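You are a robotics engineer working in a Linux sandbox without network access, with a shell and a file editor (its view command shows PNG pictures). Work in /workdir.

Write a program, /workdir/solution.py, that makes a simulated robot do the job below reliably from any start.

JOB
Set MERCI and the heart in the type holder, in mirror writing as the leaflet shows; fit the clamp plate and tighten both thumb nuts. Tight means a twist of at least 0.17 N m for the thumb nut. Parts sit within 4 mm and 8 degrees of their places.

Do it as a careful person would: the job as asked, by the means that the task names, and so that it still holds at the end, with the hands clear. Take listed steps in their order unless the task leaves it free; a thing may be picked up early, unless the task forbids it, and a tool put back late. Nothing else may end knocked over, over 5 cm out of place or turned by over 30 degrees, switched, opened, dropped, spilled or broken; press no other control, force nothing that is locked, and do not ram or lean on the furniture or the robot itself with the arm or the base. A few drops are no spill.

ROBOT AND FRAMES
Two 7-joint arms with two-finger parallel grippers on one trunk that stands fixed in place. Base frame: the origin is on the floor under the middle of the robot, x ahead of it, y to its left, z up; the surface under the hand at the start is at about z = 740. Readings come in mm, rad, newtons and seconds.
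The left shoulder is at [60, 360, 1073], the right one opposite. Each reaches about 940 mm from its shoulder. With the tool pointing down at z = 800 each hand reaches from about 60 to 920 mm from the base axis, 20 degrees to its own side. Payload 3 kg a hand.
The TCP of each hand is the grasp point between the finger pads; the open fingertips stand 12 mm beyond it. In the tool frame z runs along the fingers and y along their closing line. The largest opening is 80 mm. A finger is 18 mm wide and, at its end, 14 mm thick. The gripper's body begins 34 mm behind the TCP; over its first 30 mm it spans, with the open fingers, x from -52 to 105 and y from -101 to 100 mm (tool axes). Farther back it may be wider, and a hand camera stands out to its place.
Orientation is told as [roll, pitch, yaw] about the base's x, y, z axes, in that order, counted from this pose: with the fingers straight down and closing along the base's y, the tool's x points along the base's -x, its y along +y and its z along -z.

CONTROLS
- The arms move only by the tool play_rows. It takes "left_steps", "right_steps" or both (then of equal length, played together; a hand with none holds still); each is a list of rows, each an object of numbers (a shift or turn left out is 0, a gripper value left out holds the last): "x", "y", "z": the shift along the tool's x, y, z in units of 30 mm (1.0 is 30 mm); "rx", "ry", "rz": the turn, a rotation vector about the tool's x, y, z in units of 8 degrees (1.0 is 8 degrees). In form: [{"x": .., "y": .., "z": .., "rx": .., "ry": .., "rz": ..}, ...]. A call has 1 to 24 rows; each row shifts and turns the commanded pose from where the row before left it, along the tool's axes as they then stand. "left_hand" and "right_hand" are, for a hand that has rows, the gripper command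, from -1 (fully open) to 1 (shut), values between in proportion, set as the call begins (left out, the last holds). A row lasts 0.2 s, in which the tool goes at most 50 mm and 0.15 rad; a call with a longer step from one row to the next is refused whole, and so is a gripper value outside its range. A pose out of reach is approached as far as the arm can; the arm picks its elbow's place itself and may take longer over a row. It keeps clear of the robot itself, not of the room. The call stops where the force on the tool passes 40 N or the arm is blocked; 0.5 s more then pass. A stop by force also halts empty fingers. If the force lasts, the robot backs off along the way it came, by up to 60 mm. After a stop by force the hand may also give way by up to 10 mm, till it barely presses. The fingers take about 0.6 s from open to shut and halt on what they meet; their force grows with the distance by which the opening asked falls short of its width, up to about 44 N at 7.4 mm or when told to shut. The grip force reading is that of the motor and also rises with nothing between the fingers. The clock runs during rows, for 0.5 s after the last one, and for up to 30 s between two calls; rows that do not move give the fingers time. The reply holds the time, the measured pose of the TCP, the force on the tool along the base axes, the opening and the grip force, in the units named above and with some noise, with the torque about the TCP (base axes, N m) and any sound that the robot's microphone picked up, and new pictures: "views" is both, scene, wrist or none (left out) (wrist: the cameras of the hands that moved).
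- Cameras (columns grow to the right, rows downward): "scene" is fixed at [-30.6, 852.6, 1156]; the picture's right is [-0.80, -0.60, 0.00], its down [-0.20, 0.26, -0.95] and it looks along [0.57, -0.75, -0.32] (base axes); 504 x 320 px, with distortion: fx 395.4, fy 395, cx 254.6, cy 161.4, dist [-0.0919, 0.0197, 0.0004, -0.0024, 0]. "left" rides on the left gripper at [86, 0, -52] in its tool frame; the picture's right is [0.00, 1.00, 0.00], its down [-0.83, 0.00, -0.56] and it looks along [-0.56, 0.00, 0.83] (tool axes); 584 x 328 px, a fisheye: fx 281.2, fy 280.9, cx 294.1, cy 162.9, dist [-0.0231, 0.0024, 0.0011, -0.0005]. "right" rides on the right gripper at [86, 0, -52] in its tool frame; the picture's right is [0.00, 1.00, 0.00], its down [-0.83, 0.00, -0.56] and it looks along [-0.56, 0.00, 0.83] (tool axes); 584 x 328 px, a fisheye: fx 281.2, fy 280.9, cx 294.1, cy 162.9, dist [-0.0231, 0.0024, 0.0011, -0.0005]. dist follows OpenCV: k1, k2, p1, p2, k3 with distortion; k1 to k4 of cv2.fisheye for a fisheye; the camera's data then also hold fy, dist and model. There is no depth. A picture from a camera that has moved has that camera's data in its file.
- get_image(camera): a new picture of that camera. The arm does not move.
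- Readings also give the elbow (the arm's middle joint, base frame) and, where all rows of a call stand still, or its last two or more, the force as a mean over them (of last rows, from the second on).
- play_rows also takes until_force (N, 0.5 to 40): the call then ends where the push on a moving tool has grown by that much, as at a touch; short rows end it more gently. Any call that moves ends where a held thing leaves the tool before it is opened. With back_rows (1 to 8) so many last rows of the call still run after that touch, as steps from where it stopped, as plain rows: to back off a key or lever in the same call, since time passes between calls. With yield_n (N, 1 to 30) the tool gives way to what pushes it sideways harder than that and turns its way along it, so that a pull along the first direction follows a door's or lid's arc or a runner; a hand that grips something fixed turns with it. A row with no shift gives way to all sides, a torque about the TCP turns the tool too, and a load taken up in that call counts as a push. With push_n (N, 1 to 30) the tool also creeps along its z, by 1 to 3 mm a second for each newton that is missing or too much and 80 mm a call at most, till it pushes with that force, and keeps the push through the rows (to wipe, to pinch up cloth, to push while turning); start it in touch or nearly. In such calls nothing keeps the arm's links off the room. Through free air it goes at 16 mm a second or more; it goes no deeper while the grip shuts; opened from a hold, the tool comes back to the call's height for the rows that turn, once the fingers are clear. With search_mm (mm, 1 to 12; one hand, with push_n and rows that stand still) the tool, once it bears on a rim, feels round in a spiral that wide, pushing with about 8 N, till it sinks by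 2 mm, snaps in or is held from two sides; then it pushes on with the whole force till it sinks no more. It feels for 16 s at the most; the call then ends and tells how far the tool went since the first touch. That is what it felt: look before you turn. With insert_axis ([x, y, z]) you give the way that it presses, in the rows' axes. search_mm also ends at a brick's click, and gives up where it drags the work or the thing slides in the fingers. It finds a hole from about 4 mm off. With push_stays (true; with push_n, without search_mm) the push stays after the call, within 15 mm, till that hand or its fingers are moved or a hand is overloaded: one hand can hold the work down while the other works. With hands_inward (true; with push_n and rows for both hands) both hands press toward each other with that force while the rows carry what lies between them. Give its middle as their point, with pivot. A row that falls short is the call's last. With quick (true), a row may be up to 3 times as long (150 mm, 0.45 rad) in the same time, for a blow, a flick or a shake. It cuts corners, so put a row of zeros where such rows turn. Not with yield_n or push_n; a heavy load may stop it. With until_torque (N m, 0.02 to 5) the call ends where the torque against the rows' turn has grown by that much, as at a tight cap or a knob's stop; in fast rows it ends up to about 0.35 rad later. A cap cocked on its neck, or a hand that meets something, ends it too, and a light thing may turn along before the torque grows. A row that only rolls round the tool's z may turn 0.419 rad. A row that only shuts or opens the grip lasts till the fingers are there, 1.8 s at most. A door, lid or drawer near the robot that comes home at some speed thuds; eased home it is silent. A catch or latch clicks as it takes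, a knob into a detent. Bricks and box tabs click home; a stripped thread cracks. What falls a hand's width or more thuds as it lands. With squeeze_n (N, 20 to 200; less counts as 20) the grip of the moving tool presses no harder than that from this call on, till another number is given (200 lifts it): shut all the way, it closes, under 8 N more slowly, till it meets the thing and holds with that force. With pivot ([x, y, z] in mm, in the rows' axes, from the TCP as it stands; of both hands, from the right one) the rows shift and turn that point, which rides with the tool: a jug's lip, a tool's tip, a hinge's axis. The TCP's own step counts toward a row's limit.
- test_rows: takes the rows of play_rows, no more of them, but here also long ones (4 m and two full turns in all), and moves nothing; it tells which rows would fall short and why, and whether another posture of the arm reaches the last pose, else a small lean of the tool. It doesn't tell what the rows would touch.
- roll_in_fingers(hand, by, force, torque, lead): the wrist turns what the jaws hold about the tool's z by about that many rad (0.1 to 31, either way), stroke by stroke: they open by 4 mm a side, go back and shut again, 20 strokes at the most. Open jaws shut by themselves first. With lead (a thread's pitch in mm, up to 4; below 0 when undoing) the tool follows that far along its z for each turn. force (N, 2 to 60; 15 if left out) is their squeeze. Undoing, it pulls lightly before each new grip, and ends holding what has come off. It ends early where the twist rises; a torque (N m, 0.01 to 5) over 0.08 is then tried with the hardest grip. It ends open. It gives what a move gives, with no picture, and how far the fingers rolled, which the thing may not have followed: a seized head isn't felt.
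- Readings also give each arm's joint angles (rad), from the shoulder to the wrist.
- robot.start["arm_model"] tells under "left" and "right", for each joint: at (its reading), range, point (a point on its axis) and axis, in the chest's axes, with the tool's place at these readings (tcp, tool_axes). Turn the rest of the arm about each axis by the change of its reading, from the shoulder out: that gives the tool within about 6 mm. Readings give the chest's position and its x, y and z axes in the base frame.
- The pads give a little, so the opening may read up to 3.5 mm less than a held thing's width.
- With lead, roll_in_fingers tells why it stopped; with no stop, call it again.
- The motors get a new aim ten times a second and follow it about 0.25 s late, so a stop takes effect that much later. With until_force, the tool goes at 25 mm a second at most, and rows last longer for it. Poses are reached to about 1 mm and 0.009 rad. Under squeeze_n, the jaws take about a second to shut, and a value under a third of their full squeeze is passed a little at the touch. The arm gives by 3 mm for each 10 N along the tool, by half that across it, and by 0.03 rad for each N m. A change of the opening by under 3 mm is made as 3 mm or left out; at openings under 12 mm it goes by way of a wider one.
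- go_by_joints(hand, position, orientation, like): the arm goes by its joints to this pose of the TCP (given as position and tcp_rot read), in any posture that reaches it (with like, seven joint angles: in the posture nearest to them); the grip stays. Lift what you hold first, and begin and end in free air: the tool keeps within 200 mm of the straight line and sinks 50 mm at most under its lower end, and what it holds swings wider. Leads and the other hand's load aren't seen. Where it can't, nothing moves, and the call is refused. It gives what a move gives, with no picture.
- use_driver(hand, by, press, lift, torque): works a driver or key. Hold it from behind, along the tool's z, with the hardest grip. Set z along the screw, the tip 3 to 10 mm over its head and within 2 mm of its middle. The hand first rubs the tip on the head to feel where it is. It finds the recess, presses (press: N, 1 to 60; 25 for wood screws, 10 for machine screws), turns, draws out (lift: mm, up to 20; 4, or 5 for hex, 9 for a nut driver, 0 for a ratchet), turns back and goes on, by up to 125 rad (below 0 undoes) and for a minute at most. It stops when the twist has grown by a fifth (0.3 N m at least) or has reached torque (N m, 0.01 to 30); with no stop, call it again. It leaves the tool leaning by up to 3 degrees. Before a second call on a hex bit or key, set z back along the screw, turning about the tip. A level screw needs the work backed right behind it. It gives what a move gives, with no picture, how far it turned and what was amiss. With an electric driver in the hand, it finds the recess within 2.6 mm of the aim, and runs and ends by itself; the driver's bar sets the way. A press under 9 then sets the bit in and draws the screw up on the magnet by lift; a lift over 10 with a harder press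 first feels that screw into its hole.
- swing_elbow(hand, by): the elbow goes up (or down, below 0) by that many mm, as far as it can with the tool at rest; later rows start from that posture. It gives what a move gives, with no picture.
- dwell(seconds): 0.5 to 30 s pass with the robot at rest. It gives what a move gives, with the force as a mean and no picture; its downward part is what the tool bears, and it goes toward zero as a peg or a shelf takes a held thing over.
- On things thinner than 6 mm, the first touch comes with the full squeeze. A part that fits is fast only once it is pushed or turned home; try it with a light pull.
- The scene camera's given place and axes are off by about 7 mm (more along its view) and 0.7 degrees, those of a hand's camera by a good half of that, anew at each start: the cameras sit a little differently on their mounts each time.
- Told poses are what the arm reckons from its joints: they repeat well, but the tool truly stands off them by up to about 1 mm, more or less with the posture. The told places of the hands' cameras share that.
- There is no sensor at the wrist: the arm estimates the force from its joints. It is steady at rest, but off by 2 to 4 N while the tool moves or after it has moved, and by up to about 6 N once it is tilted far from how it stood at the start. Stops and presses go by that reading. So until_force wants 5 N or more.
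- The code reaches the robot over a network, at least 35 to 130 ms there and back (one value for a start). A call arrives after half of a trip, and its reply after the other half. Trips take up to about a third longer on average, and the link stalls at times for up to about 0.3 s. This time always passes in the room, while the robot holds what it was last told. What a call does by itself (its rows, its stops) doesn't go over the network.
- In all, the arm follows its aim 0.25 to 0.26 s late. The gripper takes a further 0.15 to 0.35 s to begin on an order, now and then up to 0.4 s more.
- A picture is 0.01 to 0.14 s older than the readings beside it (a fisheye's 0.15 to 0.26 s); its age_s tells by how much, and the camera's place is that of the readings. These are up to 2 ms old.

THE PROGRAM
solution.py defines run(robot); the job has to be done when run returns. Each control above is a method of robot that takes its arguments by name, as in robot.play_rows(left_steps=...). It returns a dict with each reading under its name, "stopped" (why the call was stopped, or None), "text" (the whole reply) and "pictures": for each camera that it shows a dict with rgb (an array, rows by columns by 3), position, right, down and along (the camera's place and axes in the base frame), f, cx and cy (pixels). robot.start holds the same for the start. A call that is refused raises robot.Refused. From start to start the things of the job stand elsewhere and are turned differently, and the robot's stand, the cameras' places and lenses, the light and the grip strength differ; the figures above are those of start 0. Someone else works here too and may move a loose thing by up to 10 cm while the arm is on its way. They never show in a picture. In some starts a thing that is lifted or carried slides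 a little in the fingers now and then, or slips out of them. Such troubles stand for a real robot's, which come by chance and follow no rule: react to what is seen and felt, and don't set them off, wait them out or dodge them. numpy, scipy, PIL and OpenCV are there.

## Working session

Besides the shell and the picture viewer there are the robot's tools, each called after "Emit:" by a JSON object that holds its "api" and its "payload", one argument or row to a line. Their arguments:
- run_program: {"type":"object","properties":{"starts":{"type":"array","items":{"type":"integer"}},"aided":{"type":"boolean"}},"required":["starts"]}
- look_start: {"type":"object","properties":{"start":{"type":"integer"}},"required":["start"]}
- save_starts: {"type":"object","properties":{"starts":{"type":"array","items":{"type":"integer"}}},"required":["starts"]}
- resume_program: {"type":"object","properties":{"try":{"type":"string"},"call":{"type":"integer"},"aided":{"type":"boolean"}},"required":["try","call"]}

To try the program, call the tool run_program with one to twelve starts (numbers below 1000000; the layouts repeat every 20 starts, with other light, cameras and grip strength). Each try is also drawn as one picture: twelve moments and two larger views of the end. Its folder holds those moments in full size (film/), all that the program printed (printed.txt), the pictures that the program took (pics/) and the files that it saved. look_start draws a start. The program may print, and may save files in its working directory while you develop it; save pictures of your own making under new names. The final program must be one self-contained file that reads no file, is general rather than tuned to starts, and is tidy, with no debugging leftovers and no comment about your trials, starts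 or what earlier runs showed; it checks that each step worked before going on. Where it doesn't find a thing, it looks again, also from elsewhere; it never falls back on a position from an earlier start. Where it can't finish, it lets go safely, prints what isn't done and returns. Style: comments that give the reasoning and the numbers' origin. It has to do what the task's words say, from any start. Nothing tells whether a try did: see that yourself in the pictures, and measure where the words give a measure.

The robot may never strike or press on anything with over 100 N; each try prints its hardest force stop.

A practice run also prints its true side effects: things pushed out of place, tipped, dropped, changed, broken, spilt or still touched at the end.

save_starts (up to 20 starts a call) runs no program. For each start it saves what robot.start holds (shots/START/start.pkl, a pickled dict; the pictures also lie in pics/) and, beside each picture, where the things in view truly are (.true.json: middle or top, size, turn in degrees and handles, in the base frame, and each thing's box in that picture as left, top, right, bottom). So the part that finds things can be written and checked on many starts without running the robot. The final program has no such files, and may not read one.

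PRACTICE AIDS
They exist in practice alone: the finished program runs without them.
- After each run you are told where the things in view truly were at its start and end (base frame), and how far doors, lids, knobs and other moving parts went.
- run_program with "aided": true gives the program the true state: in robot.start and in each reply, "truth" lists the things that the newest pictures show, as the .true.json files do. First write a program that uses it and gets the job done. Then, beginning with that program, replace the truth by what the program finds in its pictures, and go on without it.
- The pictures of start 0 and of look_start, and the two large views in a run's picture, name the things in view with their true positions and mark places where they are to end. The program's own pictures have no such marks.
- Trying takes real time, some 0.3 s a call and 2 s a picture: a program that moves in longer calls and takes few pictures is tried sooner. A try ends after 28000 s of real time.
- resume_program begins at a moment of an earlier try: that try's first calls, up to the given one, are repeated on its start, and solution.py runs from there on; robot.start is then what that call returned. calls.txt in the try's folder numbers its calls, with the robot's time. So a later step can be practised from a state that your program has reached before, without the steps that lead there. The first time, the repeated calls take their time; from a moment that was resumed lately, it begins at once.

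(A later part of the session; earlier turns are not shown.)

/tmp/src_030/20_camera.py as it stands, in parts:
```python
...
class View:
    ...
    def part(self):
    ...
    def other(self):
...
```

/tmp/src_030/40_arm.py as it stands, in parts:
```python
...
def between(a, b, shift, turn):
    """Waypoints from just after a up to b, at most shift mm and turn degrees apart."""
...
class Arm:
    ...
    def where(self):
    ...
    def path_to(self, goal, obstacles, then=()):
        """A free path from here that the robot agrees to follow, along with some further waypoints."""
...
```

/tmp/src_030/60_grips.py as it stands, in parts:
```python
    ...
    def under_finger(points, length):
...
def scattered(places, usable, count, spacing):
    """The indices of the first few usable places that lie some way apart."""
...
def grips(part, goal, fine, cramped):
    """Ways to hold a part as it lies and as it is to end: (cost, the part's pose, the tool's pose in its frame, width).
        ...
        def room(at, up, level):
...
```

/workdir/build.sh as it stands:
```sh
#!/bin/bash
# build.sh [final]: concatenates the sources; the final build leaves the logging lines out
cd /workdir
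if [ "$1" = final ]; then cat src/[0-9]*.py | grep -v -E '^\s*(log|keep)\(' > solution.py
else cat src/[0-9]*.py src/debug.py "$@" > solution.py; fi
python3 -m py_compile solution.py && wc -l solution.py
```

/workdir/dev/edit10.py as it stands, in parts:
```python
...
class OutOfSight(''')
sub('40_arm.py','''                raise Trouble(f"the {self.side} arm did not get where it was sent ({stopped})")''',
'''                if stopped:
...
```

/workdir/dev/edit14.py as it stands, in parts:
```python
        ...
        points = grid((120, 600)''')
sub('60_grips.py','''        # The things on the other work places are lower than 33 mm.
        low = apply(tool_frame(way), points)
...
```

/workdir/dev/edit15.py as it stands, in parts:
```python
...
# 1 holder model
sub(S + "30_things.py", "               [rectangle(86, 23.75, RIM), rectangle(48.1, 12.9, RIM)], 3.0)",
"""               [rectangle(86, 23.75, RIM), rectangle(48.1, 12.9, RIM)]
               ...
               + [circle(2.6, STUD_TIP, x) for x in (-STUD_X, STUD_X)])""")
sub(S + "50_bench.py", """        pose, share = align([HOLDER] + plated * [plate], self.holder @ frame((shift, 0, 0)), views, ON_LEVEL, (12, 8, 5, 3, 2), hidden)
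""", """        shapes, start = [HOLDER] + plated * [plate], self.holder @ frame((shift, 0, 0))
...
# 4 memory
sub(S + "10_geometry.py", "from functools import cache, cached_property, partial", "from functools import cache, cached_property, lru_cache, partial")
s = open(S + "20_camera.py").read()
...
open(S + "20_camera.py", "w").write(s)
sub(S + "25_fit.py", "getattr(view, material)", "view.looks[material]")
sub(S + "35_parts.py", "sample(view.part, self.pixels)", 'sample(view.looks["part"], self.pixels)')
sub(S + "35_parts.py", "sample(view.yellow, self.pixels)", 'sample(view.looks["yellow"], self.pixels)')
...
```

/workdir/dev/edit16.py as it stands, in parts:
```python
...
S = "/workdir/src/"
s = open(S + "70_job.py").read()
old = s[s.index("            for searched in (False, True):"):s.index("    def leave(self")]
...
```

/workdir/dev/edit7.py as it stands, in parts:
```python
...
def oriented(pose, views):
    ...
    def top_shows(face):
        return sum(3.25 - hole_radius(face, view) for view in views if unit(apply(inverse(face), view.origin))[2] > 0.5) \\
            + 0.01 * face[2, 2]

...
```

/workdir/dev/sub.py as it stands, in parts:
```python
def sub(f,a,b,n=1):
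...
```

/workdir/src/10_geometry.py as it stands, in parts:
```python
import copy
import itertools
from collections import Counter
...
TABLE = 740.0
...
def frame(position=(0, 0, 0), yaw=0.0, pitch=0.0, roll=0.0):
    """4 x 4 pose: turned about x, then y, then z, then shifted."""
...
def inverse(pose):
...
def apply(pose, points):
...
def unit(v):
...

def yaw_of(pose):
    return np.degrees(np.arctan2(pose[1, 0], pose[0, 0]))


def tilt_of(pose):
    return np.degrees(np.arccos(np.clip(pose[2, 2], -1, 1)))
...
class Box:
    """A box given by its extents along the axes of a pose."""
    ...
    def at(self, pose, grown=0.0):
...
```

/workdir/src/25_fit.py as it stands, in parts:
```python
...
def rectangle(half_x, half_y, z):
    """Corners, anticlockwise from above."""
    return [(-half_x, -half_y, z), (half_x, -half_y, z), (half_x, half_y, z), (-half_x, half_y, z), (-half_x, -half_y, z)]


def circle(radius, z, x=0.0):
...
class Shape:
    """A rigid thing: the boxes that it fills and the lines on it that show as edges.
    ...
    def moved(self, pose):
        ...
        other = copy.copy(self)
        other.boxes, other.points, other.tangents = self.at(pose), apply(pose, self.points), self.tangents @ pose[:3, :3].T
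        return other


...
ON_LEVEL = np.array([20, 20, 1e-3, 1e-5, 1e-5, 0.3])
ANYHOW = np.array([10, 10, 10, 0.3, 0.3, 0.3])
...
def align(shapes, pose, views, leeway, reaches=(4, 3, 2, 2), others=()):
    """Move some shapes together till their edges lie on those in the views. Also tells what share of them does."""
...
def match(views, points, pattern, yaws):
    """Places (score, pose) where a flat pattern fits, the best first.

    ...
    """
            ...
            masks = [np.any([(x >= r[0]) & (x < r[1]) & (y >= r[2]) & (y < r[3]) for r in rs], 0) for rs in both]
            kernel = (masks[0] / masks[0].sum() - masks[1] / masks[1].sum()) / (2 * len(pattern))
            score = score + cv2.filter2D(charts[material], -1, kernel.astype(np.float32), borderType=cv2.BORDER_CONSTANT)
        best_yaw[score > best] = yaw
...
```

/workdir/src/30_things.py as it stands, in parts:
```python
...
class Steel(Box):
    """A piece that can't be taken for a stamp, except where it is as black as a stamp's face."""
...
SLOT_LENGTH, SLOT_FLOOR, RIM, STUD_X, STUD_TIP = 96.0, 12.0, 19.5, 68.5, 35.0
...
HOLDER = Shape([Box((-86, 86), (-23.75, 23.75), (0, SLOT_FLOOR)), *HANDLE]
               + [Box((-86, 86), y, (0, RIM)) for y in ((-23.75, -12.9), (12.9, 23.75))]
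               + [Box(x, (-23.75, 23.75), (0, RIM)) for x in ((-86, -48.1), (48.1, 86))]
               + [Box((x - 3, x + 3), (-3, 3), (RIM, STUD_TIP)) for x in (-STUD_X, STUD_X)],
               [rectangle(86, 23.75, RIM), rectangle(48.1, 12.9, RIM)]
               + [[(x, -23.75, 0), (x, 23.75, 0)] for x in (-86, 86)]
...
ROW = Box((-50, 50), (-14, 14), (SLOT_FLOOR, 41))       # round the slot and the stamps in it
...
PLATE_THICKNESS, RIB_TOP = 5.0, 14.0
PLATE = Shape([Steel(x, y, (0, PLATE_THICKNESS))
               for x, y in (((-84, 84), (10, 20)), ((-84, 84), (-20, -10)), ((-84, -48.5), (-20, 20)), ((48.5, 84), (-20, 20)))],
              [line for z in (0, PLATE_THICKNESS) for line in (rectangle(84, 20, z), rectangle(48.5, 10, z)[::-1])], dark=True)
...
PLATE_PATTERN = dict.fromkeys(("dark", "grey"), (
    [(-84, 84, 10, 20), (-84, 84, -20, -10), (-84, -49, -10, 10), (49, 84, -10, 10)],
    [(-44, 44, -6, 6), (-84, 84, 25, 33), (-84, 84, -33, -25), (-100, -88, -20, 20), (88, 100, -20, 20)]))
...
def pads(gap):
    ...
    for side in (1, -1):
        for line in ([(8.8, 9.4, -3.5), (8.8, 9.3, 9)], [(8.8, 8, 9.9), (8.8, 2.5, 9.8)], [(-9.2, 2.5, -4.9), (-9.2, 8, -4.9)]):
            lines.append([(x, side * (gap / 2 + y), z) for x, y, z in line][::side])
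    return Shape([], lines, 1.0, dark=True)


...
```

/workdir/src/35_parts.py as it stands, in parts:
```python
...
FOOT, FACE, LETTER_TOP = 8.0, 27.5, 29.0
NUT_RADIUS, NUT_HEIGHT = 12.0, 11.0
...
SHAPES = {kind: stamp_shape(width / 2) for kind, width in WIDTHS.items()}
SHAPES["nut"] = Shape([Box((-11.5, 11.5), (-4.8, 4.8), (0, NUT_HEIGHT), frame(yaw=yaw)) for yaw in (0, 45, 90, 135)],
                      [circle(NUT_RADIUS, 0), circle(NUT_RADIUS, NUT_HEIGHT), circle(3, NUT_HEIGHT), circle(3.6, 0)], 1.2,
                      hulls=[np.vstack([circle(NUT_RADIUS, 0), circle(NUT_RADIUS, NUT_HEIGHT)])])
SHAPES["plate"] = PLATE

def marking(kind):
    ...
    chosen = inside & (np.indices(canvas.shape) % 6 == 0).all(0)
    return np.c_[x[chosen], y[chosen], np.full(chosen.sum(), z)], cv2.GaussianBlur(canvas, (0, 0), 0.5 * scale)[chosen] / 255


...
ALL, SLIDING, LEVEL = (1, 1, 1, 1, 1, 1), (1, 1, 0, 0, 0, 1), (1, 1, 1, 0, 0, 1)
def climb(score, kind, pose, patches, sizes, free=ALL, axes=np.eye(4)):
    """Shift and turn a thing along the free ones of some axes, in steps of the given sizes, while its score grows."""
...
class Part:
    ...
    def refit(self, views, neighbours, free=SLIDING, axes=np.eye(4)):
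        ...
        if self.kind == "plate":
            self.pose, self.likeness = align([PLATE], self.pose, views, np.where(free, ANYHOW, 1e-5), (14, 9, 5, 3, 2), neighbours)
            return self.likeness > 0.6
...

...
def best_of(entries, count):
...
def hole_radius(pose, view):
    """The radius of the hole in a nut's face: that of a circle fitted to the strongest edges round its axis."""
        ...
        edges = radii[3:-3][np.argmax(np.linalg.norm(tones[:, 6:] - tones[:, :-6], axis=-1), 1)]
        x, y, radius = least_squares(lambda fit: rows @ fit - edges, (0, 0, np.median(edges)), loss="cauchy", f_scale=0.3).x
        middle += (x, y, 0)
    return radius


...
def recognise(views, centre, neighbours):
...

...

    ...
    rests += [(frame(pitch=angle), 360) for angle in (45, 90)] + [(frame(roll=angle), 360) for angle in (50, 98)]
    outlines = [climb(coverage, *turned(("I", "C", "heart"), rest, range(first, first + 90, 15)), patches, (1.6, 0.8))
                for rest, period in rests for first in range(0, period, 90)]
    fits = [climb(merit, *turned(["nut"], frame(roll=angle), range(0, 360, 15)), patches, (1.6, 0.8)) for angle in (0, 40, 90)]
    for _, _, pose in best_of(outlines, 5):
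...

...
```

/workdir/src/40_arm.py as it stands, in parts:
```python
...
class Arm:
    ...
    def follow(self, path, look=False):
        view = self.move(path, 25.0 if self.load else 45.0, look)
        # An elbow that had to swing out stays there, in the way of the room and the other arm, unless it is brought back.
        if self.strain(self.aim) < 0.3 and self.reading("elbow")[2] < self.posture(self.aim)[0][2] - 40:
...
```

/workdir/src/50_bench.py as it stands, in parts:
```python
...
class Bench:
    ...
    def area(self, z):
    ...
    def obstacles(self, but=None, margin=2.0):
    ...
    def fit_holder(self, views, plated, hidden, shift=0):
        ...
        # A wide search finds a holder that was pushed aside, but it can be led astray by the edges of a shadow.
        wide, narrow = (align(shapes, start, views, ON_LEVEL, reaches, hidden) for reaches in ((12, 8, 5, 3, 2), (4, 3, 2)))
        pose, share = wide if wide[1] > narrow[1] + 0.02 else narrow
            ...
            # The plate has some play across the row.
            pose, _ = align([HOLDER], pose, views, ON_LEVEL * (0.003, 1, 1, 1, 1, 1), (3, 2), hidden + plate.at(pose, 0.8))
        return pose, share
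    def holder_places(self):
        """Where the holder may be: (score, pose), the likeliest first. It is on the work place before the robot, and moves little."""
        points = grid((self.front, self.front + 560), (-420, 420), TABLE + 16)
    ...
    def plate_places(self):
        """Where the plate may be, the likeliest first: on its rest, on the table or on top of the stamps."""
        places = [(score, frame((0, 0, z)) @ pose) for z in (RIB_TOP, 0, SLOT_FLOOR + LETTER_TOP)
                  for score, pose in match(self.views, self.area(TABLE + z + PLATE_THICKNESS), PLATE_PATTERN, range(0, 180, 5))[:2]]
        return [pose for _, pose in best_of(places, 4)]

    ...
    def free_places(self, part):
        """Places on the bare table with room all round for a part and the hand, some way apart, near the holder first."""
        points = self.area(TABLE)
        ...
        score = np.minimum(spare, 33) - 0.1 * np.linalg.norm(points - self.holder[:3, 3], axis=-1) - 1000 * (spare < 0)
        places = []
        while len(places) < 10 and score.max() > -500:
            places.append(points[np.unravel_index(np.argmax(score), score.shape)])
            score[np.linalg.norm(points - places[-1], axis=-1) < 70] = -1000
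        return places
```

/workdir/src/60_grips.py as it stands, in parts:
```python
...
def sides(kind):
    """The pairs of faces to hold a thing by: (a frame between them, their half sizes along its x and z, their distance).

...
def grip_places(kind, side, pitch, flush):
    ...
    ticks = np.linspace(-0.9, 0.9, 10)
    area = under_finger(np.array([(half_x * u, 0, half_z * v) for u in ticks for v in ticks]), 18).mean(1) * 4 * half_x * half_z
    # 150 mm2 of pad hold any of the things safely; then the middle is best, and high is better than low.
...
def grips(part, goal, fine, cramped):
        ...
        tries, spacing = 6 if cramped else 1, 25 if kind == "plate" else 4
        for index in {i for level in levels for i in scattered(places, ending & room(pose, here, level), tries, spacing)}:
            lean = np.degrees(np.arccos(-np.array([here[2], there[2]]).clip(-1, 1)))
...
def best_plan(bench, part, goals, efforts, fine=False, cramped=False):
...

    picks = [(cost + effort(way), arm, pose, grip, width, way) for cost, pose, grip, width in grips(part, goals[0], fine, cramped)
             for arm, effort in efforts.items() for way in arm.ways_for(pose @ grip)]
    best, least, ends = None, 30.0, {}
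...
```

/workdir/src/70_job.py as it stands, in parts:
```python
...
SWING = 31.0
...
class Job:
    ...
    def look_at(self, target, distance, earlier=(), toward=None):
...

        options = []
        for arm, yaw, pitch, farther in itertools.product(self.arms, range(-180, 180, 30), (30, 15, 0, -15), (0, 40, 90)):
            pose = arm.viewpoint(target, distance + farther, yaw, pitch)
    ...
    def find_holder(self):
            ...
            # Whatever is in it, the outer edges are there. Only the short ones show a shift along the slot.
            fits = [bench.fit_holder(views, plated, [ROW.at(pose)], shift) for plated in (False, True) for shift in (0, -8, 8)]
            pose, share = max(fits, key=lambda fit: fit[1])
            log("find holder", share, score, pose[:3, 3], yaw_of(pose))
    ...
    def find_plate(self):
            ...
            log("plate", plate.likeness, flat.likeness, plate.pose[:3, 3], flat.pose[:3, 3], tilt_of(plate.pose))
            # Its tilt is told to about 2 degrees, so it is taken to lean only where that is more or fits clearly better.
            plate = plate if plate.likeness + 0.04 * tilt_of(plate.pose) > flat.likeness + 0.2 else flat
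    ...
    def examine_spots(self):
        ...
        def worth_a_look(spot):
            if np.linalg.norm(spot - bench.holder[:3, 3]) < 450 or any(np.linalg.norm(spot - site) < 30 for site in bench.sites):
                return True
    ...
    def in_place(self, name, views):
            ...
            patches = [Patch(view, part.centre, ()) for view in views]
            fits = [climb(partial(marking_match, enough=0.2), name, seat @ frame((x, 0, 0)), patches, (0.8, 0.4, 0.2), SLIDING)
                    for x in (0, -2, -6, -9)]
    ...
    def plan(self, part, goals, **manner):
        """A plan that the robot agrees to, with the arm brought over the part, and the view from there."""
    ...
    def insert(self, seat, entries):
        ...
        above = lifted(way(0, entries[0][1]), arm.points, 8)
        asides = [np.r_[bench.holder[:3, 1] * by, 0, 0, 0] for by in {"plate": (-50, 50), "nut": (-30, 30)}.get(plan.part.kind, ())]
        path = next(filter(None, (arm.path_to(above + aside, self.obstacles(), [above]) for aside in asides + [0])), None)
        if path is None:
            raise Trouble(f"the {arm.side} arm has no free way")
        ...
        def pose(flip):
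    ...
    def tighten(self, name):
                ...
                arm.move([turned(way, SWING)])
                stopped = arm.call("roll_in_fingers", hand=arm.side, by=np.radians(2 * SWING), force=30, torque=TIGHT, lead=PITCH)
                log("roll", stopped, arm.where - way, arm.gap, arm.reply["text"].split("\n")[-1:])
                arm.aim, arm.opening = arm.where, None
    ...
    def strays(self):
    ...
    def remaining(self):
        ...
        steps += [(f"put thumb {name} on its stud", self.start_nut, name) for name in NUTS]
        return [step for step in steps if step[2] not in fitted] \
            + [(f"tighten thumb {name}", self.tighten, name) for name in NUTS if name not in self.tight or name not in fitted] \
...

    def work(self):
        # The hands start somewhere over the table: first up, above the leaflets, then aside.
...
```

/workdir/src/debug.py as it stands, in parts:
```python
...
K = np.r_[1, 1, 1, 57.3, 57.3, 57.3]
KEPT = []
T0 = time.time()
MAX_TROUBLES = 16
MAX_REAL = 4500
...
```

```bash
cd /workdir && cp solution.py /tmp/before.py && cat > dev/edit18.py <<'EOF'
from sub import *
sub("10_geometry.py", "import copy\n", '''"""Set MERCI and the heart in the type holder, fit the clamp plate and tighten both thumb nuts.

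The hand cameras survey the table from above and then look at each thing from near, where its known shape
is fitted to the pictures. Every part is looked at again before it is gripped, in the fingers and in its
seat. After any trouble the table is surveyed anew, and the work goes on from what is found there.
"""
import copy
''')
sub("10_geometry.py", '''def yaw_of(pose):
    return np.degrees(np.arctan2(pose[1, 0], pose[0, 0]))


''', "")
sub("debug.py", "KEPT = []\n", "KEPT = []\ndef yaw_of(pose): return np.degrees(np.arctan2(pose[1, 0], pose[0, 0]))\n")
sub("25_fit.py", "    return [(-half_x, -half_y, z), (half_x, -half_y, z), (half_x, half_y, z), (-half_x, half_y, z), (-half_x, -half_y, z)]",
    "    return [(x * half_x, y * half_y, z) for x, y in ((-1, -1), (1, -1), (1, 1), (-1, 1), (-1, -1))]")
sub("25_fit.py", "        other.boxes, other.points, other.tangents = self.at(pose), apply(pose, self.points), self.tangents @ pose[:3, :3].T",
    "        other.boxes = self.at(pose)\n        other.points, other.tangents = apply(pose, self.points), self.tangents @ pose[:3, :3].T")
sub("25_fit.py", """            kernel = (masks[0] / masks[0].sum() - masks[1] / masks[1].sum()) / (2 * len(pattern))
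            score = score + cv2.filter2D(charts[material], -1, kernel.astype(np.float32), borderType=cv2.BORDER_CONSTANT)""",
"""            kernel = np.float32((masks[0] / masks[0].sum() - masks[1] / masks[1].sum()) / (2 * len(pattern)))
            score = score + cv2.filter2D(charts[material], -1, kernel, borderType=cv2.BORDER_CONSTANT)""")
between("30_things.py", "PLATE = Shape(", "RIBS = ", """PLATE = Shape([Steel((-84, 84), y, (0, PLATE_THICKNESS)) for y in ((10, 20), (-20, -10))]
              + [Steel(x, (-20, 20), (0, PLATE_THICKNESS)) for x in ((-84, -48.5), (48.5, 84))],
              [line for z in (0, PLATE_THICKNESS) for line in (rectangle(84, 20, z), rectangle(48.5, 10, z)[::-1])],
              dark=True)
""")
sub("30_things.py", "[(8.8, 8, 9.9), (8.8, 2.5, 9.8)], [(-9.2", "[(8.8, 8, 9.9), (8.8, 2.5, 9.8)],\n                     [(-9.2")
between("35_parts.py", 'SHAPES["nut"] = ', 'SHAPES["plate"]', """NUT_RIMS = [circle(NUT_RADIUS, 0), circle(NUT_RADIUS, NUT_HEIGHT)]
SHAPES["nut"] = Shape([Box((-11.5, 11.5), (-4.8, 4.8), (0, NUT_HEIGHT), frame(yaw=yaw)) for yaw in (0, 45, 90, 135)],
                      NUT_RIMS + [circle(3, NUT_HEIGHT), circle(3.6, 0)], 1.2, hulls=[np.vstack(NUT_RIMS)])
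""")
sub("35_parts.py", "    return np.c_[x[chosen], y[chosen], np.full(chosen.sum(), z)], cv2.GaussianBlur(canvas, (0, 0), 0.5 * scale)[chosen] / 255",
    "    bright = cv2.GaussianBlur(canvas, (0, 0), 0.5 * scale) / 255\n    return np.c_[x[chosen], y[chosen], np.full(chosen.sum(), z)], bright[chosen]")
sub("35_parts.py", "            self.pose, self.likeness = align([PLATE], self.pose, views, np.where(free, ANYHOW, 1e-5), (14, 9, 5, 3, 2), neighbours)",
    "            leeway = np.where(free, ANYHOW, 1e-5)\n            self.pose, self.likeness = align([PLATE], self.pose, views, leeway, (14, 9, 5, 3, 2), neighbours)")
sub("35_parts.py", """(0, 0, np.median(edges)), loss="cauchy", f_scale=0.3).x""", """(0, 0, np.median(edges)),\n                                     loss="cauchy", f_scale=0.3).x""")
sub("35_parts.py", """        return sum(3.25 - hole_radius(face, view) for view in views if unit(apply(inverse(face), view.origin))[2] > 0.5) \\
            + 0.01 * face[2, 2]""", """        facing = [view for view in views if unit(apply(inverse(face), view.origin))[2] > 0.5]
        return sum(3.25 - hole_radius(face, view) for view in facing) + 0.01 * face[2, 2]""")
sub("35_parts.py", "patches, (1.6, 0.8)) for angle in (0, 40, 90)]", "patches, (1.6, 0.8))\n            for angle in (0, 40, 90)]")
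sub("40_arm.py", "# An elbow that had to swing out stays there, in the way of the room and the other arm, unless it is brought back.",
    "# An elbow that had to swing out stays there, in the way of the other arm, unless it is brought back.")
sub("50_bench.py", "        wide, narrow = (align(shapes, start, views, ON_LEVEL, reaches, hidden) for reaches in ((12, 8, 5, 3, 2), (4, 3, 2)))",
    "        wide = align(shapes, start, views, ON_LEVEL, (12, 8, 5, 3, 2), hidden)\n        narrow = align(shapes, start, views, ON_LEVEL, (4, 3, 2), hidden)")
sub("50_bench.py", "            pose, _ = align([HOLDER], pose, views, ON_LEVEL * (0.003, 1, 1, 1, 1, 1), (3, 2), hidden + plate.at(pose, 0.8))",
    "            across = ON_LEVEL * (0.003, 1, 1, 1, 1, 1)\n            pose, _ = align([HOLDER], pose, views, across, (3, 2), hidden + plate.at(pose, 0.8))")
sub("50_bench.py", '''"""Where the holder may be: (score, pose), the likeliest first. It is on the work place before the robot, and moves little."""''',
    '''"""Where the holder may be: (score, pose), the likeliest first. It is before the robot, and moves little."""''')
between("50_bench.py", "        places = [(score, frame((0, 0, z)) @ pose)", "        return [pose for _, pose in best_of(places, 4)]",
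"""        places = []
        for z in (RIB_TOP, 0, SLOT_FLOOR + LETTER_TOP):
            found = match(self.views, self.area(TABLE + z + PLATE_THICKNESS), PLATE_PATTERN, range(0, 180, 5))
            places += [(score, frame((0, 0, z)) @ pose) for score, pose in found[:2]]
""")
sub("50_bench.py", "Places on the bare table with room all round for a part and the hand, some way apart, near the holder first.",
    "Places on the bare table with room for a part and the hand, some way apart, near the holder first.")
sub("60_grips.py", "The pairs of faces to hold a thing by: (a frame between them, their half sizes along its x and z, their distance).",
    "The pairs of faces to hold a thing by: (a frame between them, their half sizes along x and z, their distance).")
sub("60_grips.py", "    area = under_finger(np.array([(half_x * u, 0, half_z * v) for u in ticks for v in ticks]), 18).mean(1) * 4 * half_x * half_z",
    "    face = np.array([(half_x * u, 0, half_z * v) for u in ticks for v in ticks])\n    area = under_finger(face, 18).mean(1) * 4 * half_x * half_z")
sub("60_grips.py", "        for index in {i for level in levels for i in scattered(places, ending & room(pose, here, level), tries, spacing)}:",
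    "        chosen = {i for level in levels for i in scattered(places, ending & room(pose, here, level), tries, spacing)}\n        for index in chosen:")
sub("60_grips.py", "width, way) for cost, pose, grip, width in grips(", "width, way)\n             for cost, pose, grip, width in grips(")
sub("70_job.py", """        options = []
        for arm, yaw, pitch, farther in itertools.product(self.arms, range(-180, 180, 30), (30, 15, 0, -15), (0, 40, 90)):""",
"""        options, yaws, pitches = [], range(-180, 180, 30), (30, 15, 0, -15)
        for arm, yaw, pitch, farther in itertools.product(self.arms, yaws, pitches, (0, 40, 90)):""")
sub("70_job.py", "[ROW.at(pose)], shift) for plated in", "[ROW.at(pose)], shift)\n                    for plated in")
sub("70_job.py", "# Its tilt is told to about 2 degrees, so it is taken to lean only where that is more or fits clearly better.",
    "# Its tilt is told to about 2 degrees: it is taken to lean only where that is more or fits clearly better.")
sub("70_job.py", """            if np.linalg.norm(spot - bench.holder[:3, 3]) < 450 or any(np.linalg.norm(spot - site) < 30 for site in bench.sites):""",
"""            if np.linalg.norm(spot - bench.holder[:3, 3]) < 450 \\
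                    or any(np.linalg.norm(spot - site) < 30 for site in bench.sites):""")
sub("70_job.py", """            fits = [climb(partial(marking_match, enough=0.2), name, seat @ frame((x, 0, 0)), patches, (0.8, 0.4, 0.2), SLIDING)""",
"""            score = partial(marking_match, enough=0.2)
            fits = [climb(score, name, seat @ frame((x, 0, 0)), patches, (0.8, 0.4, 0.2), SLIDING)""")
between("70_job.py", "        asides = [np.r_[bench.holder", "        if path is None:", """        asides = {"plate": (-50, 50, 0), "nut": (-30, 30, 0)}.get(plan.part.kind, (0,))
        goals = [above + np.r_[bench.holder[:3, 1] * aside, 0, 0, 0] for aside in asides]
        path = next(filter(None, (arm.path_to(goal, self.obstacles(), [above]) for goal in goals)), None)
""")
sub("70_job.py", "by=np.radians(2 * SWING), force=30, torque", "by=np.radians(2 * SWING),\n                                   force=30, torque")
between("70_job.py", "        return [step for step in steps if step[2] not in fitted]", "    def work(self)", """        steps = [step for step in steps if step[2] not in fitted]
        steps += [(f"tighten thumb {name}", self.tighten, name)
                  for name in NUTS if name not in self.tight or name not in fitted]
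        return steps + [("put a spare stamp back", self.stage, part) for part in self.strays()]

""")
import glob
for f in sorted(glob.glob('/workdir/src/[2-7]*.py')):
    s = open(f).read()
    open(f, 'w').write("\n\n" + s.lstrip("\n"))
EOF
cd dev && python3 edit18.py && cd .. && ./build.sh final && python3 dev/lint.py; grep -n -B3 "^# -----" solution.py | cut -c1-70 | head -60; grep -rn "yaw_of" dev/*.py | wc -l
```

```text
2105 solution.py
unused: ['run']
undefined: set()
32-    """No hand's camera can get near a place."""
33-
34-
35:# -----------------------------------------------------------------
--
135-
136-
137-
138:# ----------------------------------------------------------------
--
256-                "brown": ramp(blue, -0.3, -0.5) * ramp(red, 0.3, 0
257-
258-
259:# ----------------------------------------------------------------
--
429-    return [(best[at], frame((*points[at][:2], TABLE), best_yaw[at
430-
431-
432:# ----------------------------------------------------------------
--
506-    return best
507-
508-
509:# ----------------------------------------------------------------
--
816-    return Part(kind, oriented(pose, views) if kind == "nut" else 
817-
818-
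819:# ----------------------------------------------------------------
--
1136-
1137-
1138-
1139:# ---------------------------------------------------------------
--
1301-        return places
1302-
1303-
1304:# ---------------------------------------------------------------
--
1465-    return best
1466-
1467-
1468:# ---------------------------------------------------------------
10
```

```bash
cd /workdir && python3 - <<'EOF'
import glob
for f in sorted(glob.glob('/workdir/src/[1-7]*.py')):
    s = open(f).read(); open(f,'w').write(s.rstrip("\n")+"\n")
EOF
sed -i 's/^STOP_AT = .*/STOP_AT = "tighten"/' src/debug.py && ./build.sh
```

```text
2223 solution.py
```

Emit:
{"api": "run_program", "payload": {
  "starts": [59,60,61,62,63,64,65],
  "aided": true
}}

```text
start 59: the program ran to its end; ended at 508 s after 293 calls; force stops 0; side effects: none; picture: runs/032_start59/film.png
truly, at the start (base frame, mm): type holder middle [482.0, 58.0, 757.0], turned 89.0 degrees; heart stamp middle [400.0, 311.0, 754.0], turned 46.0 degrees; letter i stamp middle [378.0, 177.0, 754.0], turned -158.0 degrees; letter c stamp middle [383.0, 231.0, 754.0], turned 2.0 degrees; letter r stamp middle [360.0, 67.0, 754.0], turned -106.0 degrees; letter e stamp middle [712.0, 242.0, 754.0], turned -43.0 degrees; letter m stamp middle [504.0, 355.0, 760.0], turned 160.0 degrees; clamp plate middle [575.0, -212.0, 756.0], turned -90.0 degrees; thumb nut middle [632.0, 21.0, 746.0], turned -150.0 degrees; thumb nut middle [354.0, -97.0, 746.0], turned -36.0 degrees; letter a stamp middle [463.0, 310.0, 760.0], turned -91.0 degrees; letter l stamp middle [524.0, 257.0, 760.0], turned -91.0 degrees; type board middle [494.0, 283.0, 743.0], turned -91.0 degrees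; clamp rest middle [545.0, -212.0, 747.0], turned -90.0 degrees; leaflet middle [806.0, -15.0, 873.0], turned -96.0 degrees; small flower middle [417.0, 593.0, 758.0], turned -56.0 degrees
truly, at the end (base frame, mm): type holder middle [483.0, 60.0, 757.0], turned 90.0 degrees; heart stamp middle [533.0, 24.0, 766.0], turned 89.0 degrees; letter i stamp middle [534.0, 40.0, 766.0], turned -91.0 degrees; letter c stamp middle [533.0, 53.0, 766.0], turned 89.0 degrees; letter r stamp middle [534.0, 68.0, 766.0], turned 89.0 degrees; letter e stamp middle [534.0, 81.0, 766.0], turned 89.0 degrees; letter m stamp middle [534.0, 97.0, 766.0], turned 89.0 degrees; clamp plate middle [534.0, 59.0, 762.0], turned -91.0 degrees; thumb nut middle [534.0, 127.0, 776.0], turned 179.0 degrees; thumb nut middle [533.0, -9.0, 776.0], turned -42.0 degrees; clamp rest middle [545.0, -212.0, 747.0], turned -90.0 degrees; leaflet middle [806.0, -15.0, 873.0], turned -96.0 degrees; letter l stamp middle [524.0, 257.0, 760.0], turned -91.0 degrees; type board middle [494.0, 283.0, 743.0], turned -91.0 degrees; letter a stamp middle [463.0, 310.0, 760.0], turned -91.0 degrees; small flower middle [417.0, 659.0, 758.0], turned -73.0 degrees
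Trying to put thumb nut 1 on its stud: the fingers met something on their way to the nut.
ABORTED

start 60: the program ran to its end; ended at 602 s after 316 calls; force stops 0; side effects: none; picture: runs/032_start60/film.png
truly, at the start (base frame, mm): type holder middle [425.0, 50.0, 757.0], turned 175.0 degrees; heart stamp middle [608.0, 388.0, 754.0], turned -32.0 degrees; letter i stamp middle [516.0, 157.0, 745.0], turned 161.0 degrees; letter c stamp middle [373.0, 367.0, 748.0], turned -144.0 degrees; letter r stamp middle [326.0, 371.0, 754.0], turned 9.0 degrees; letter e stamp middle [569.0, 151.0, 754.0], turned 7.0 degrees; letter m stamp middle [357.0, 241.0, 754.0], turned -110.0 degrees; clamp plate middle [399.0, -195.0, 756.0], turned -93.0 degrees; thumb nut middle [465.0, -220.0, 746.0], turned -122.0 degrees; thumb nut middle [560.0, 4.0, 746.0], turned -81.0 degrees; letter a stamp middle [424.0, 311.0, 760.0], turned -90.0 degrees; letter l stamp middle [486.0, 259.0, 760.0], turned -90.0 degrees; clamp rest middle [369.0, -193.0, 747.0], turned -93.0 degrees; type board middle [455.0, 285.0, 743.0], turned -90.0 degrees; leaflet middle [715.0, 33.0, 873.0], turned -85.0 degrees; small flower middle [367.0, 593.0, 758.0], turned -56.0 degrees
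truly, at the end (base frame, mm): type holder middle [425.0, 50.0, 757.0], turned 175.0 degrees; heart stamp middle [466.0, 98.0, 766.0], turned 175.0 degrees; letter i stamp middle [449.0, 99.0, 766.0], turned 175.0 degrees; letter c stamp middle [435.0, 101.0, 766.0], turned 175.0 degrees; letter r stamp middle [421.0, 102.0, 766.0], turned 175.0 degrees; letter e stamp middle [408.0, 103.0, 766.0], turned 175.0 degrees; letter m stamp middle [392.0, 104.0, 766.0], turned 175.0 degrees; clamp plate middle [430.0, 101.0, 762.0], turned -5.0 degrees; thumb nut middle [497.0, 94.0, 776.0], turned -127.0 degrees; thumb nut middle [362.0, 107.0, 776.0], turned -78.0 degrees; letter l stamp middle [486.0, 259.0, 760.0], turned -90.0 degrees; type board middle [455.0, 285.0, 743.0], turned -90.0 degrees; leaflet middle [715.0, 33.0, 873.0], turned -85.0 degrees; letter a stamp middle [424.0, 311.0, 760.0], turned -90.0 degrees; clamp rest middle [369.0, -193.0, 747.0], turned -93.0 degrees; keychain bar middle [465.0, -770.0, 814.0], turned -90.0 degrees
ABORTED

start 61: the program ran to its end; ended at 712 s after 409 calls; force stops 0; side effects: none; picture: runs/032_start61/film.png
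truly, at the start (base frame, mm): type holder middle [544.0, -11.0, 757.0], turned 10.0 degrees; heart stamp middle [465.0, 426.0, 754.0], turned -38.0 degrees; letter i stamp middle [383.0, 284.0, 754.0], turned -177.0 degrees; letter c stamp middle [352.0, 106.0, 754.0], turned 37.0 degrees; letter r stamp middle [714.0, 151.0, 754.0], turned -150.0 degrees; letter e stamp middle [400.0, 152.0, 754.0], turned -31.0 degrees; letter m stamp middle [687.0, 282.0, 754.0], turned 74.0 degrees; clamp plate middle [595.0, -258.0, 756.0], turned -77.0 degrees; thumb nut middle [408.0, -134.0, 746.0], turned -173.0 degrees; thumb nut middle [408.0, -244.0, 746.0], turned -163.0 degrees; letter a stamp middle [474.0, 261.0, 760.0], turned -90.0 degrees; letter l stamp middle [536.0, 209.0, 760.0], turned -90.0 degrees; type board middle [505.0, 235.0, 743.0], turned -90.0 degrees; leaflet middle [785.0, -104.0, 873.0], turned -82.0 degrees; clamp rest middle [566.0, -265.0, 747.0], turned -77.0 degrees; small flower middle [418.0, 543.0, 758.0], turned -56.0 degrees
truly, at the end (base frame, mm): type holder middle [547.0, -11.0, 757.0], turned 10.0 degrees; heart stamp middle [521.0, -68.0, 766.0], turned 11.0 degrees; letter i stamp middle [537.0, -65.0, 766.0], turned -169.0 degrees; letter c stamp middle [550.0, -62.0, 766.0], turned 11.0 degrees; letter r stamp middle [564.0, -60.0, 766.0], turned 11.0 degrees; letter e stamp middle [577.0, -57.0, 766.0], turned 11.0 degrees; letter m stamp middle [593.0, -54.0, 766.0], turned 11.0 degrees; clamp plate middle [555.0, -62.0, 762.0], turned 11.0 degrees; thumb nut middle [489.0, -73.0, 776.0], turned -177.0 degrees; thumb nut middle [623.0, -49.0, 776.0], turned -168.0 degrees; clamp rest middle [566.0, -265.0, 747.0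], turned -77.0 degrees; leaflet middle [785.0, -104.0, 873.0], turned -82.0 degrees; letter l stamp middle [536.0, 209.0, 760.0], turned -90.0 degrees; type board middle [505.0, 235.0, 743.0], turned -90.0 degrees; letter a stamp middle [474.0, 261.0, 760.0], turned -90.0 degrees; new bead middle [478.0, -691.0, 757.0], turned -90.0 degrees
Trying to set the stamp M: not all stamps and nuts were found.
Trying to set the stamp M: the left arm was stopped in row 6 (left hand): the held thing left the tool; the commanded pose is now the measured one.
ABORTED

start 62: the program ran to its end; ended at 397 s after 236 calls; force stops 0; side effects: none; picture: runs/032_start62/film.png
truly, at the start (base frame, mm): type holder middle [589.0, -142.0, 757.0], turned -173.0 degrees; heart stamp middle [467.0, 122.0, 754.0], turned -144.0 degrees; letter i stamp middle [649.0, 94.0, 760.0], turned 76.0 degrees; letter c stamp middle [658.0, 11.0, 760.0], turned -149.0 degrees; letter r stamp middle [498.0, 52.0, 754.0], turned 101.0 degrees; letter e stamp middle [719.0, 6.0, 754.0], turned 48.0 degrees; letter m stamp middle [594.0, 264.0, 754.0], turned 9.0 degrees; clamp plate middle [597.0, -408.0, 756.0], turned -73.0 degrees; thumb nut middle [743.0, -392.0, 746.0], turned 124.0 degrees; thumb nut middle [658.0, -272.0, 746.0], turned -179.0 degrees; letter a stamp middle [574.0, 111.0, 760.0], turned -90.0 degrees; type board middle [605.0, 85.0, 743.0], turned -90.0 degrees; letter l stamp middle [636.0, 59.0, 760.0], turned -90.0 degrees; small flower middle [517.0, 393.0, 758.0], turned -56.0 degrees; small flower middle [584.0, 427.0, 758.0], turned -22.0 degrees; clamp rest middle [568.0, -417.0, 747.0], turned -73.0 degrees
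truly, at the end (base frame, mm): type holder middle [588.0, -143.0, 757.0], turned -173.0 degrees; heart stamp middle [616.0, -88.0, 766.0], turned -173.0 degrees; letter i stamp middle [600.0, -90.0, 766.0], turned 7.0 degrees; letter c stamp middle [587.0, -92.0, 766.0], turned -173.0 degrees; letter r stamp middle [572.0, -94.0, 766.0], turned -173.0 degrees; letter e stamp middle [559.0, -95.0, 766.0], turned -173.0 degrees; letter m stamp middle [544.0, -97.0, 766.0], turned -173.0 degrees; clamp plate middle [581.0, -92.0, 762.0], turned 7.0 degrees; thumb nut middle [514.0, -101.0, 776.0], turned 116.0 degrees; thumb nut middle [649.0, -84.0, 776.0], turned 173.0 degrees; letter l stamp middle [636.0, 59.0, 760.0], turned -90.0 degrees; type board middle [605.0, 85.0, 743.0], turned -90.0 degrees; letter a stamp middle [574.0, 111.0, 760.0], turned -90.0 degrees; leaflet middle [885.0, -102.0, 873.0], turned -100.0 degrees; clamp rest middle [568.0, -417.0, 747.0], turned -73.0 degrees
ABORTED

start 63: the program ran to its end; ended at 438 s after 251 calls; force stops 0; side effects: none; picture: runs/032_start63/film.png
truly, at the start (base frame, mm): type holder middle [477.0, -137.0, 757.0], turned -95.0 degrees; heart stamp middle [259.0, 64.0, 754.0], turned 110.0 degrees; letter i stamp middle [492.0, 74.0, 754.0], turned 69.0 degrees; letter c stamp middle [498.0, 34.0, 754.0], turned 109.0 degrees; letter r stamp middle [420.0, 146.0, 760.0], turned 124.0 degrees; letter e stamp middle [414.0, 263.0, 754.0], turned 143.0 degrees; letter m stamp middle [525.0, 153.0, 754.0], turned 59.0 degrees; clamp plate middle [443.0, -375.0, 756.0], turned -62.0 degrees; thumb nut middle [353.0, -39.0, 746.0], turned 102.0 degrees; thumb nut middle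 [289.0, -84.0, 746.0], turned -166.0 degrees; leaflet middle [688.0, -85.0, 873.0], turned -94.0 degrees; letter l stamp middle [423.0, 84.0, 760.0], turned -90.0 degrees; letter a stamp middle [360.0, 135.0, 760.0], turned -90.0 degrees; small flower middle [384.0, 477.0, 758.0], turned -22.0 degrees; twine reel middle [810.0, 250.0, 770.0], turned -20.0 degrees; type board middle [391.0, 110.0, 743.0], turned -90.0 degrees
truly, at the end (base frame, mm): type holder middle [477.0, -138.0, 757.0], turned -95.0 degrees; heart stamp middle [429.0, -99.0, 766.0], turned -95.0 degrees; letter i stamp middle [428.0, -115.0, 766.0], turned 85.0 degrees; letter c stamp middle [427.0, -128.0, 766.0], turned -95.0 degrees; letter r stamp middle [426.0, -143.0, 766.0], turned -95.0 degrees; letter e stamp middle [425.0, -156.0, 766.0], turned -95.0 degrees; letter m stamp middle [423.0, -172.0, 766.0], turned -95.0 degrees; clamp plate middle [426.0, -133.0, 762.0], turned 85.0 degrees; thumb nut middle [432.0, -66.0, 776.0], turned 101.0 degrees; thumb nut middle [421.0, -202.0, 776.0], turned -164.0 degrees; letter l stamp middle [423.0, 84.0, 760.0], turned -90.0 degrees; type board middle [391.0, 110.0, 743.0], turned -90.0 degrees; letter a stamp middle [360.0, 135.0, 760.0], turned -90.0 degrees; leaflet middle [688.0, -85.0, 873.0], turned -94.0 degrees; clamp rest middle [416.0, -389.0, 747.0], turned -62.0 degrees; small bead middle [378.0, -683.0, 754.0], turned -90.0 degrees
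ABORTED

start 64: the program ran to its end; ended at 433 s after 248 calls; force stops 0; side effects: none; picture: runs/032_start64/film.png
truly, at the start (base frame, mm): type holder middle [463.0, 32.0, 757.0], turned -92.0 degrees; heart stamp middle [563.0, 159.0, 754.0], turned -125.0 degrees; letter i stamp middle [338.0, 53.0, 754.0], turned -115.0 degrees; letter c stamp middle [325.0, 255.0, 754.0], turned 89.0 degrees; letter r stamp middle [319.0, 191.0, 754.0], turned 171.0 degrees; letter e stamp middle [340.0, 10.0, 754.0], turned 136.0 degrees; letter m stamp middle [357.0, 432.0, 754.0], turned -18.0 degrees; clamp plate middle [386.0, -217.0, 756.0], turned -92.0 degrees; thumb nut middle [301.0, -133.0, 751.0], turned -47.0 degrees; thumb nut middle [495.0, -157.0, 746.0], turned -166.0 degrees; leaflet middle [752.0, -21.0, 873.0], turned -96.0 degrees; letter l stamp middle [486.0, 259.0, 760.0], turned -90.0 degrees; letter a stamp middle [424.0, 311.0, 760.0], turned -90.0 degrees; type board middle [455.0, 285.0, 743.0], turned -90.0 degrees; small flower middle [367.0, 593.0, 758.0], turned -56.0 degrees; small flower middle [434.0, 627.0, 758.0], turned -22.0 degrees
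truly, at the end (base frame, mm): type holder middle [462.0, 28.0, 757.0], turned -92.0 degrees; heart stamp middle [413.0, 65.0, 766.0], turned -92.0 degrees; letter i stamp middle [412.0, 49.0, 766.0], turned -92.0 degrees; letter c stamp middle [412.0, 35.0, 766.0], turned -92.0 degrees; letter r stamp middle [412.0, 21.0, 766.0], turned -92.0 degrees; letter e stamp middle [410.0, 7.0, 766.0], turned -92.0 degrees; letter m stamp middle [410.0, -8.0, 766.0], turned -92.0 degrees; clamp plate middle [411.0, 30.0, 762.0], turned -92.0 degrees; thumb nut middle [414.0, 97.0, 776.0], turned -41.0 degrees; thumb nut middle [409.0, -38.0, 776.0], turned -165.0 degrees; letter l stamp middle [486.0, 259.0, 760.0], turned -90.0 degrees; type board middle [455.0, 285.0, 743.0], turned -90.0 degrees; letter a stamp middle [424.0, 311.0, 760.0], turned -90.0 degrees; clamp rest middle [356.0, -217.0, 747.0], turned -92.0 degrees; leaflet middle [752.0, -21.0, 873.0], turned -96.0 degrees; small flower middle [367.0, 659.0, 758.0], turned -73.0 degrees
ABORTED

start 65: the program ran to its end; ended at 605 s after 330 calls; force stops 0; side effects: none; picture: runs/032_start65/film.png
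truly, at the start (base frame, mm): type holder middle [637.0, -139.0, 757.0], turned -3.0 degrees; heart stamp middle [603.0, 193.0, 760.0], turned -64.0 degrees; letter i stamp middle [618.0, 246.0, 754.0], turned 142.0 degrees; letter c stamp middle [790.0, 149.0, 754.0], turned 145.0 degrees; letter r stamp middle [511.0, -88.0, 754.0], turned 77.0 degrees; letter e stamp middle [654.0, 3.0, 757.0], turned -107.0 degrees; letter m stamp middle [480.0, 188.0, 754.0], turned -56.0 degrees; clamp plate middle [706.0, -389.0, 756.0], turned -105.0 degrees; thumb nut middle [544.0, -260.0, 746.0], turned 38.0 degrees; thumb nut middle [621.0, -449.0, 751.0], turned -80.0 degrees; letter a stamp middle [551.0, 115.0, 760.0], turned -91.0 degrees; type board middle [582.0, 88.0, 743.0], turned -91.0 degrees; letter l stamp middle [613.0, 62.0, 760.0], turned -91.0 degrees; small flower middle [517.0, 393.0, 758.0], turned -56.0 degrees; clamp rest middle [677.0, -382.0, 747.0], turned -105.0 degrees; small flower middle [584.0, 427.0, 758.0], turned -22.0 degrees
truly, at the end (base frame, mm): type holder middle [638.0, -139.0, 757.0], turned -3.0 degrees; heart stamp middle [599.0, -188.0, 766.0], turned -3.0 degrees; letter i stamp middle [616.0, -189.0, 766.0], turned 177.0 degrees; letter c stamp middle [629.0, -190.0, 766.0], turned -3.0 degrees; letter r stamp middle [644.0, -190.0, 766.0], turned -3.0 degrees; letter e stamp middle [657.0, -191.0, 766.0], turned -3.0 degrees; letter m stamp middle [673.0, -192.0, 766.0], turned -3.0 degrees; clamp plate middle [635.0, -190.0, 762.0], turned 177.0 degrees; thumb nut middle [568.0, -186.0, 776.0], turned 51.0 degrees; thumb nut middle [703.0, -193.0, 776.0], turned -85.0 degrees; clamp rest middle [677.0, -382.0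, 747.0], turned -105.0 degrees; letter l stamp middle [613.0, 62.0, 760.0], turned -91.0 degrees; type board middle [582.0, 88.0, 743.0], turned -91.0 degrees; letter a stamp middle [551.0, 115.0, 760.0], turned -91.0 degrees; leaflet middle [879.0, -120.0, 873.0], turned -90.0 degrees
Trying to set the stamp M: not all stamps and nuts were found.
ABORTED
```

```bash
cd /workdir/runs; grep -B4 -A1 bump 032_start59/log.txt | cut -c1-170; for s in 61 65; do echo == $s; awk '{print} /STEP set the stamp M/{exit}' 032_start$s/log.txt | grep -E "examine|PRINT|neighbour" | cut -c1-150; done
```

```text
 215   382 STEP put thumb nut 1 on its stud
 215   382 plan nut {'fine': True} left [353.9 -97.3 753.5 33.3 0.0 -0.0] [533.7 127.4 784.5 69.6 -0.0 0.0] [0.0 0.0 13.5]
 217   388 swing right [339.4 -669.9 1119.8 -20.1 0.1 0.1] [-88.0 -449.9 1350.0] [21.8 -317.2 1394.4]
 222   396 last look nut True 0.89 0.99 0.87 [-0.4 0.1 -0.0 0.0 0.0 0.0]
 226   403 bump [3.2 0.7 -0.6 0.0 -0.2 0.1] [-0.5 -0.4 0.8]
 226   403 PRINT Trying to put thumb nut 1 on its stud: the fingers met something on their way to the nut.
== 61
  42    67 examine [406.0 -137.0 750.0] nut True 0.91 0.93 1.00 [407.7 -134.6 745.5] 2.85 0.00
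  46    74 examine [406.0 -245.0 750.0] nut True 0.91 0.98 1.00 [408.6 -244.6 745.5] 56.07 0.00
  50    84 examine [355.0 103.0 750.0] C True 0.76 0.83 0.96 [352.0 105.4 753.8] 34.68 0.00
  54    95 examine [400.0 151.0 750.0] E True 0.77 0.81 0.89 [400.8 151.8 753.8] -28.55 0.00
  61   113 examine [715.0 151.0 750.0] R True 0.76 0.87 0.86 [714.2 150.4 753.8] -150.00 0.00
  65   121 examine [541.0 208.0 750.0] L True 0.84 0.84 0.86 [535.7 208.1 759.8] -91.55 0.00
  69   127 examine [475.0 259.0 750.0] A True 0.83 0.83 0.82 [473.8 261.1 759.8] -90.27 0.00
  73   134 examine [688.0 280.0 750.0] L False 0.00 -0.09 0.00 [694.8 243.9 674.4] 0.44 98.05
  77   142 examine [385.0 280.0 750.0] I True 0.77 0.75 0.88 [383.2 284.2 753.8] -176.81 0.00
  84   159 examine [532.0 -530.0 750.0] L False 0.51 0.64 0.32 [533.1 -531.3 740.3] -172.14 13.88
  91   173 examine [466.0 424.0 750.0] heart True 0.83 0.94 0.91 [464.7 425.5 753.8] -40.15 0.00
  98   187 examine [478.0 -641.0 750.0] heart False 0.60 -0.00 0.10 [495.7 -637.2 764.0] -144.00 66.85
 102   200 examine [535.0 -701.0 750.0] heart False 0.64 0.52 0.12 [537.8 -673.3 766.5] -176.04 51.99
 109   215 examine [487.0 580.0 750.0] nut False 0.59 0.71 0.27 [485.0 574.5 758.9] -16.29 54.08
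 109   215 PRINT Trying to set the stamp M: not all stamps and nuts were found.
 151   276 examine [631.0 238.0 750.0] M True 0.86 0.84 0.85 [628.9 239.0 753.8] 76.58 0.00
== 65
  42    69 examine [547.0 -257.0 750.0] nut True 0.91 0.94 0.99 [544.2 -259.7 745.5] -0.83 0.00
  51    85 examine [514.0 -86.0 750.0] R True 0.79 0.60 0.80 [510.7 -87.5 753.8] 76.46 0.00
  59   101 examine [658.0 1.0 750.0] E True 0.69 0.82 0.79 [654.4 2.6 756.9] -105.12 17.46
  63   110 examine [619.0 61.0 750.0] L True 0.69 0.79 0.67 [612.9 62.5 759.8] -92.41 0.00
  67   118 examine [625.0 -449.0 750.0] nut True 0.92 0.98 0.98 [621.4 -448.7 751.5] 26.46 0.00
  71   126 examine [556.0 115.0 750.0] A True 0.73 0.71 0.66 [552.1 114.8 759.8] -90.78 0.00
  77   143 examine [793.0 151.0 750.0] C True 0.80 0.68 0.89 [790.9 149.1 753.8] 148.43 0.00
  81   150 examine [607.0 196.0 750.0] heart True 0.86 0.88 0.89 [603.1 192.7 759.8] -63.50 0.00
  85   156 examine [484.0 190.0 750.0] M True 0.84 0.85 0.89 [480.2 187.7 753.8] -56.08 0.00
  89   163 examine [622.0 247.0 750.0] I True 0.78 0.81 0.83 [618.7 245.0 753.8] 139.24 0.00
  95   176 examine [583.0 -794.0 750.0] heart False 0.62 0.61 0.09 [580.5 -788.0 748.8] 60.94 0.00
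 101   190 examine [589.0 430.0 750.0] L False 0.69 0.56 0.28 [583.6 427.0 757.1] 134.82 90.00
 101   190 PRINT Trying to set the stamp M: not all stamps and nuts were found.
 137   244 neighbour L True 0.60 0.95 0.87 [0.0 -0.4 0.0]
 141   254 neighbour C True 0.83 0.95 0.91 [-0.4 -0.0 0.0]
 145   261 examine [514.0 -89.0 750.0] R True 0.81 0.83 0.88 [511.1 -87.7 753.8] 77.62 0.00
 152   279 examine [844.0 -350.0 750.0] L False 0.21 0.54 0.63 [817.4 -328.2 720.1] -81.77 75.80
 156   288 examine [628.0 79.0 750.0] L False 0.00 0.81 0.00 [612.6 62.0 759.8] -91.28 0.00
 163   307 examine [811.0 139.0 750.0] C False 0.00 0.47 0.31 [790.9 148.1 753.8] -33.54 0.00
```

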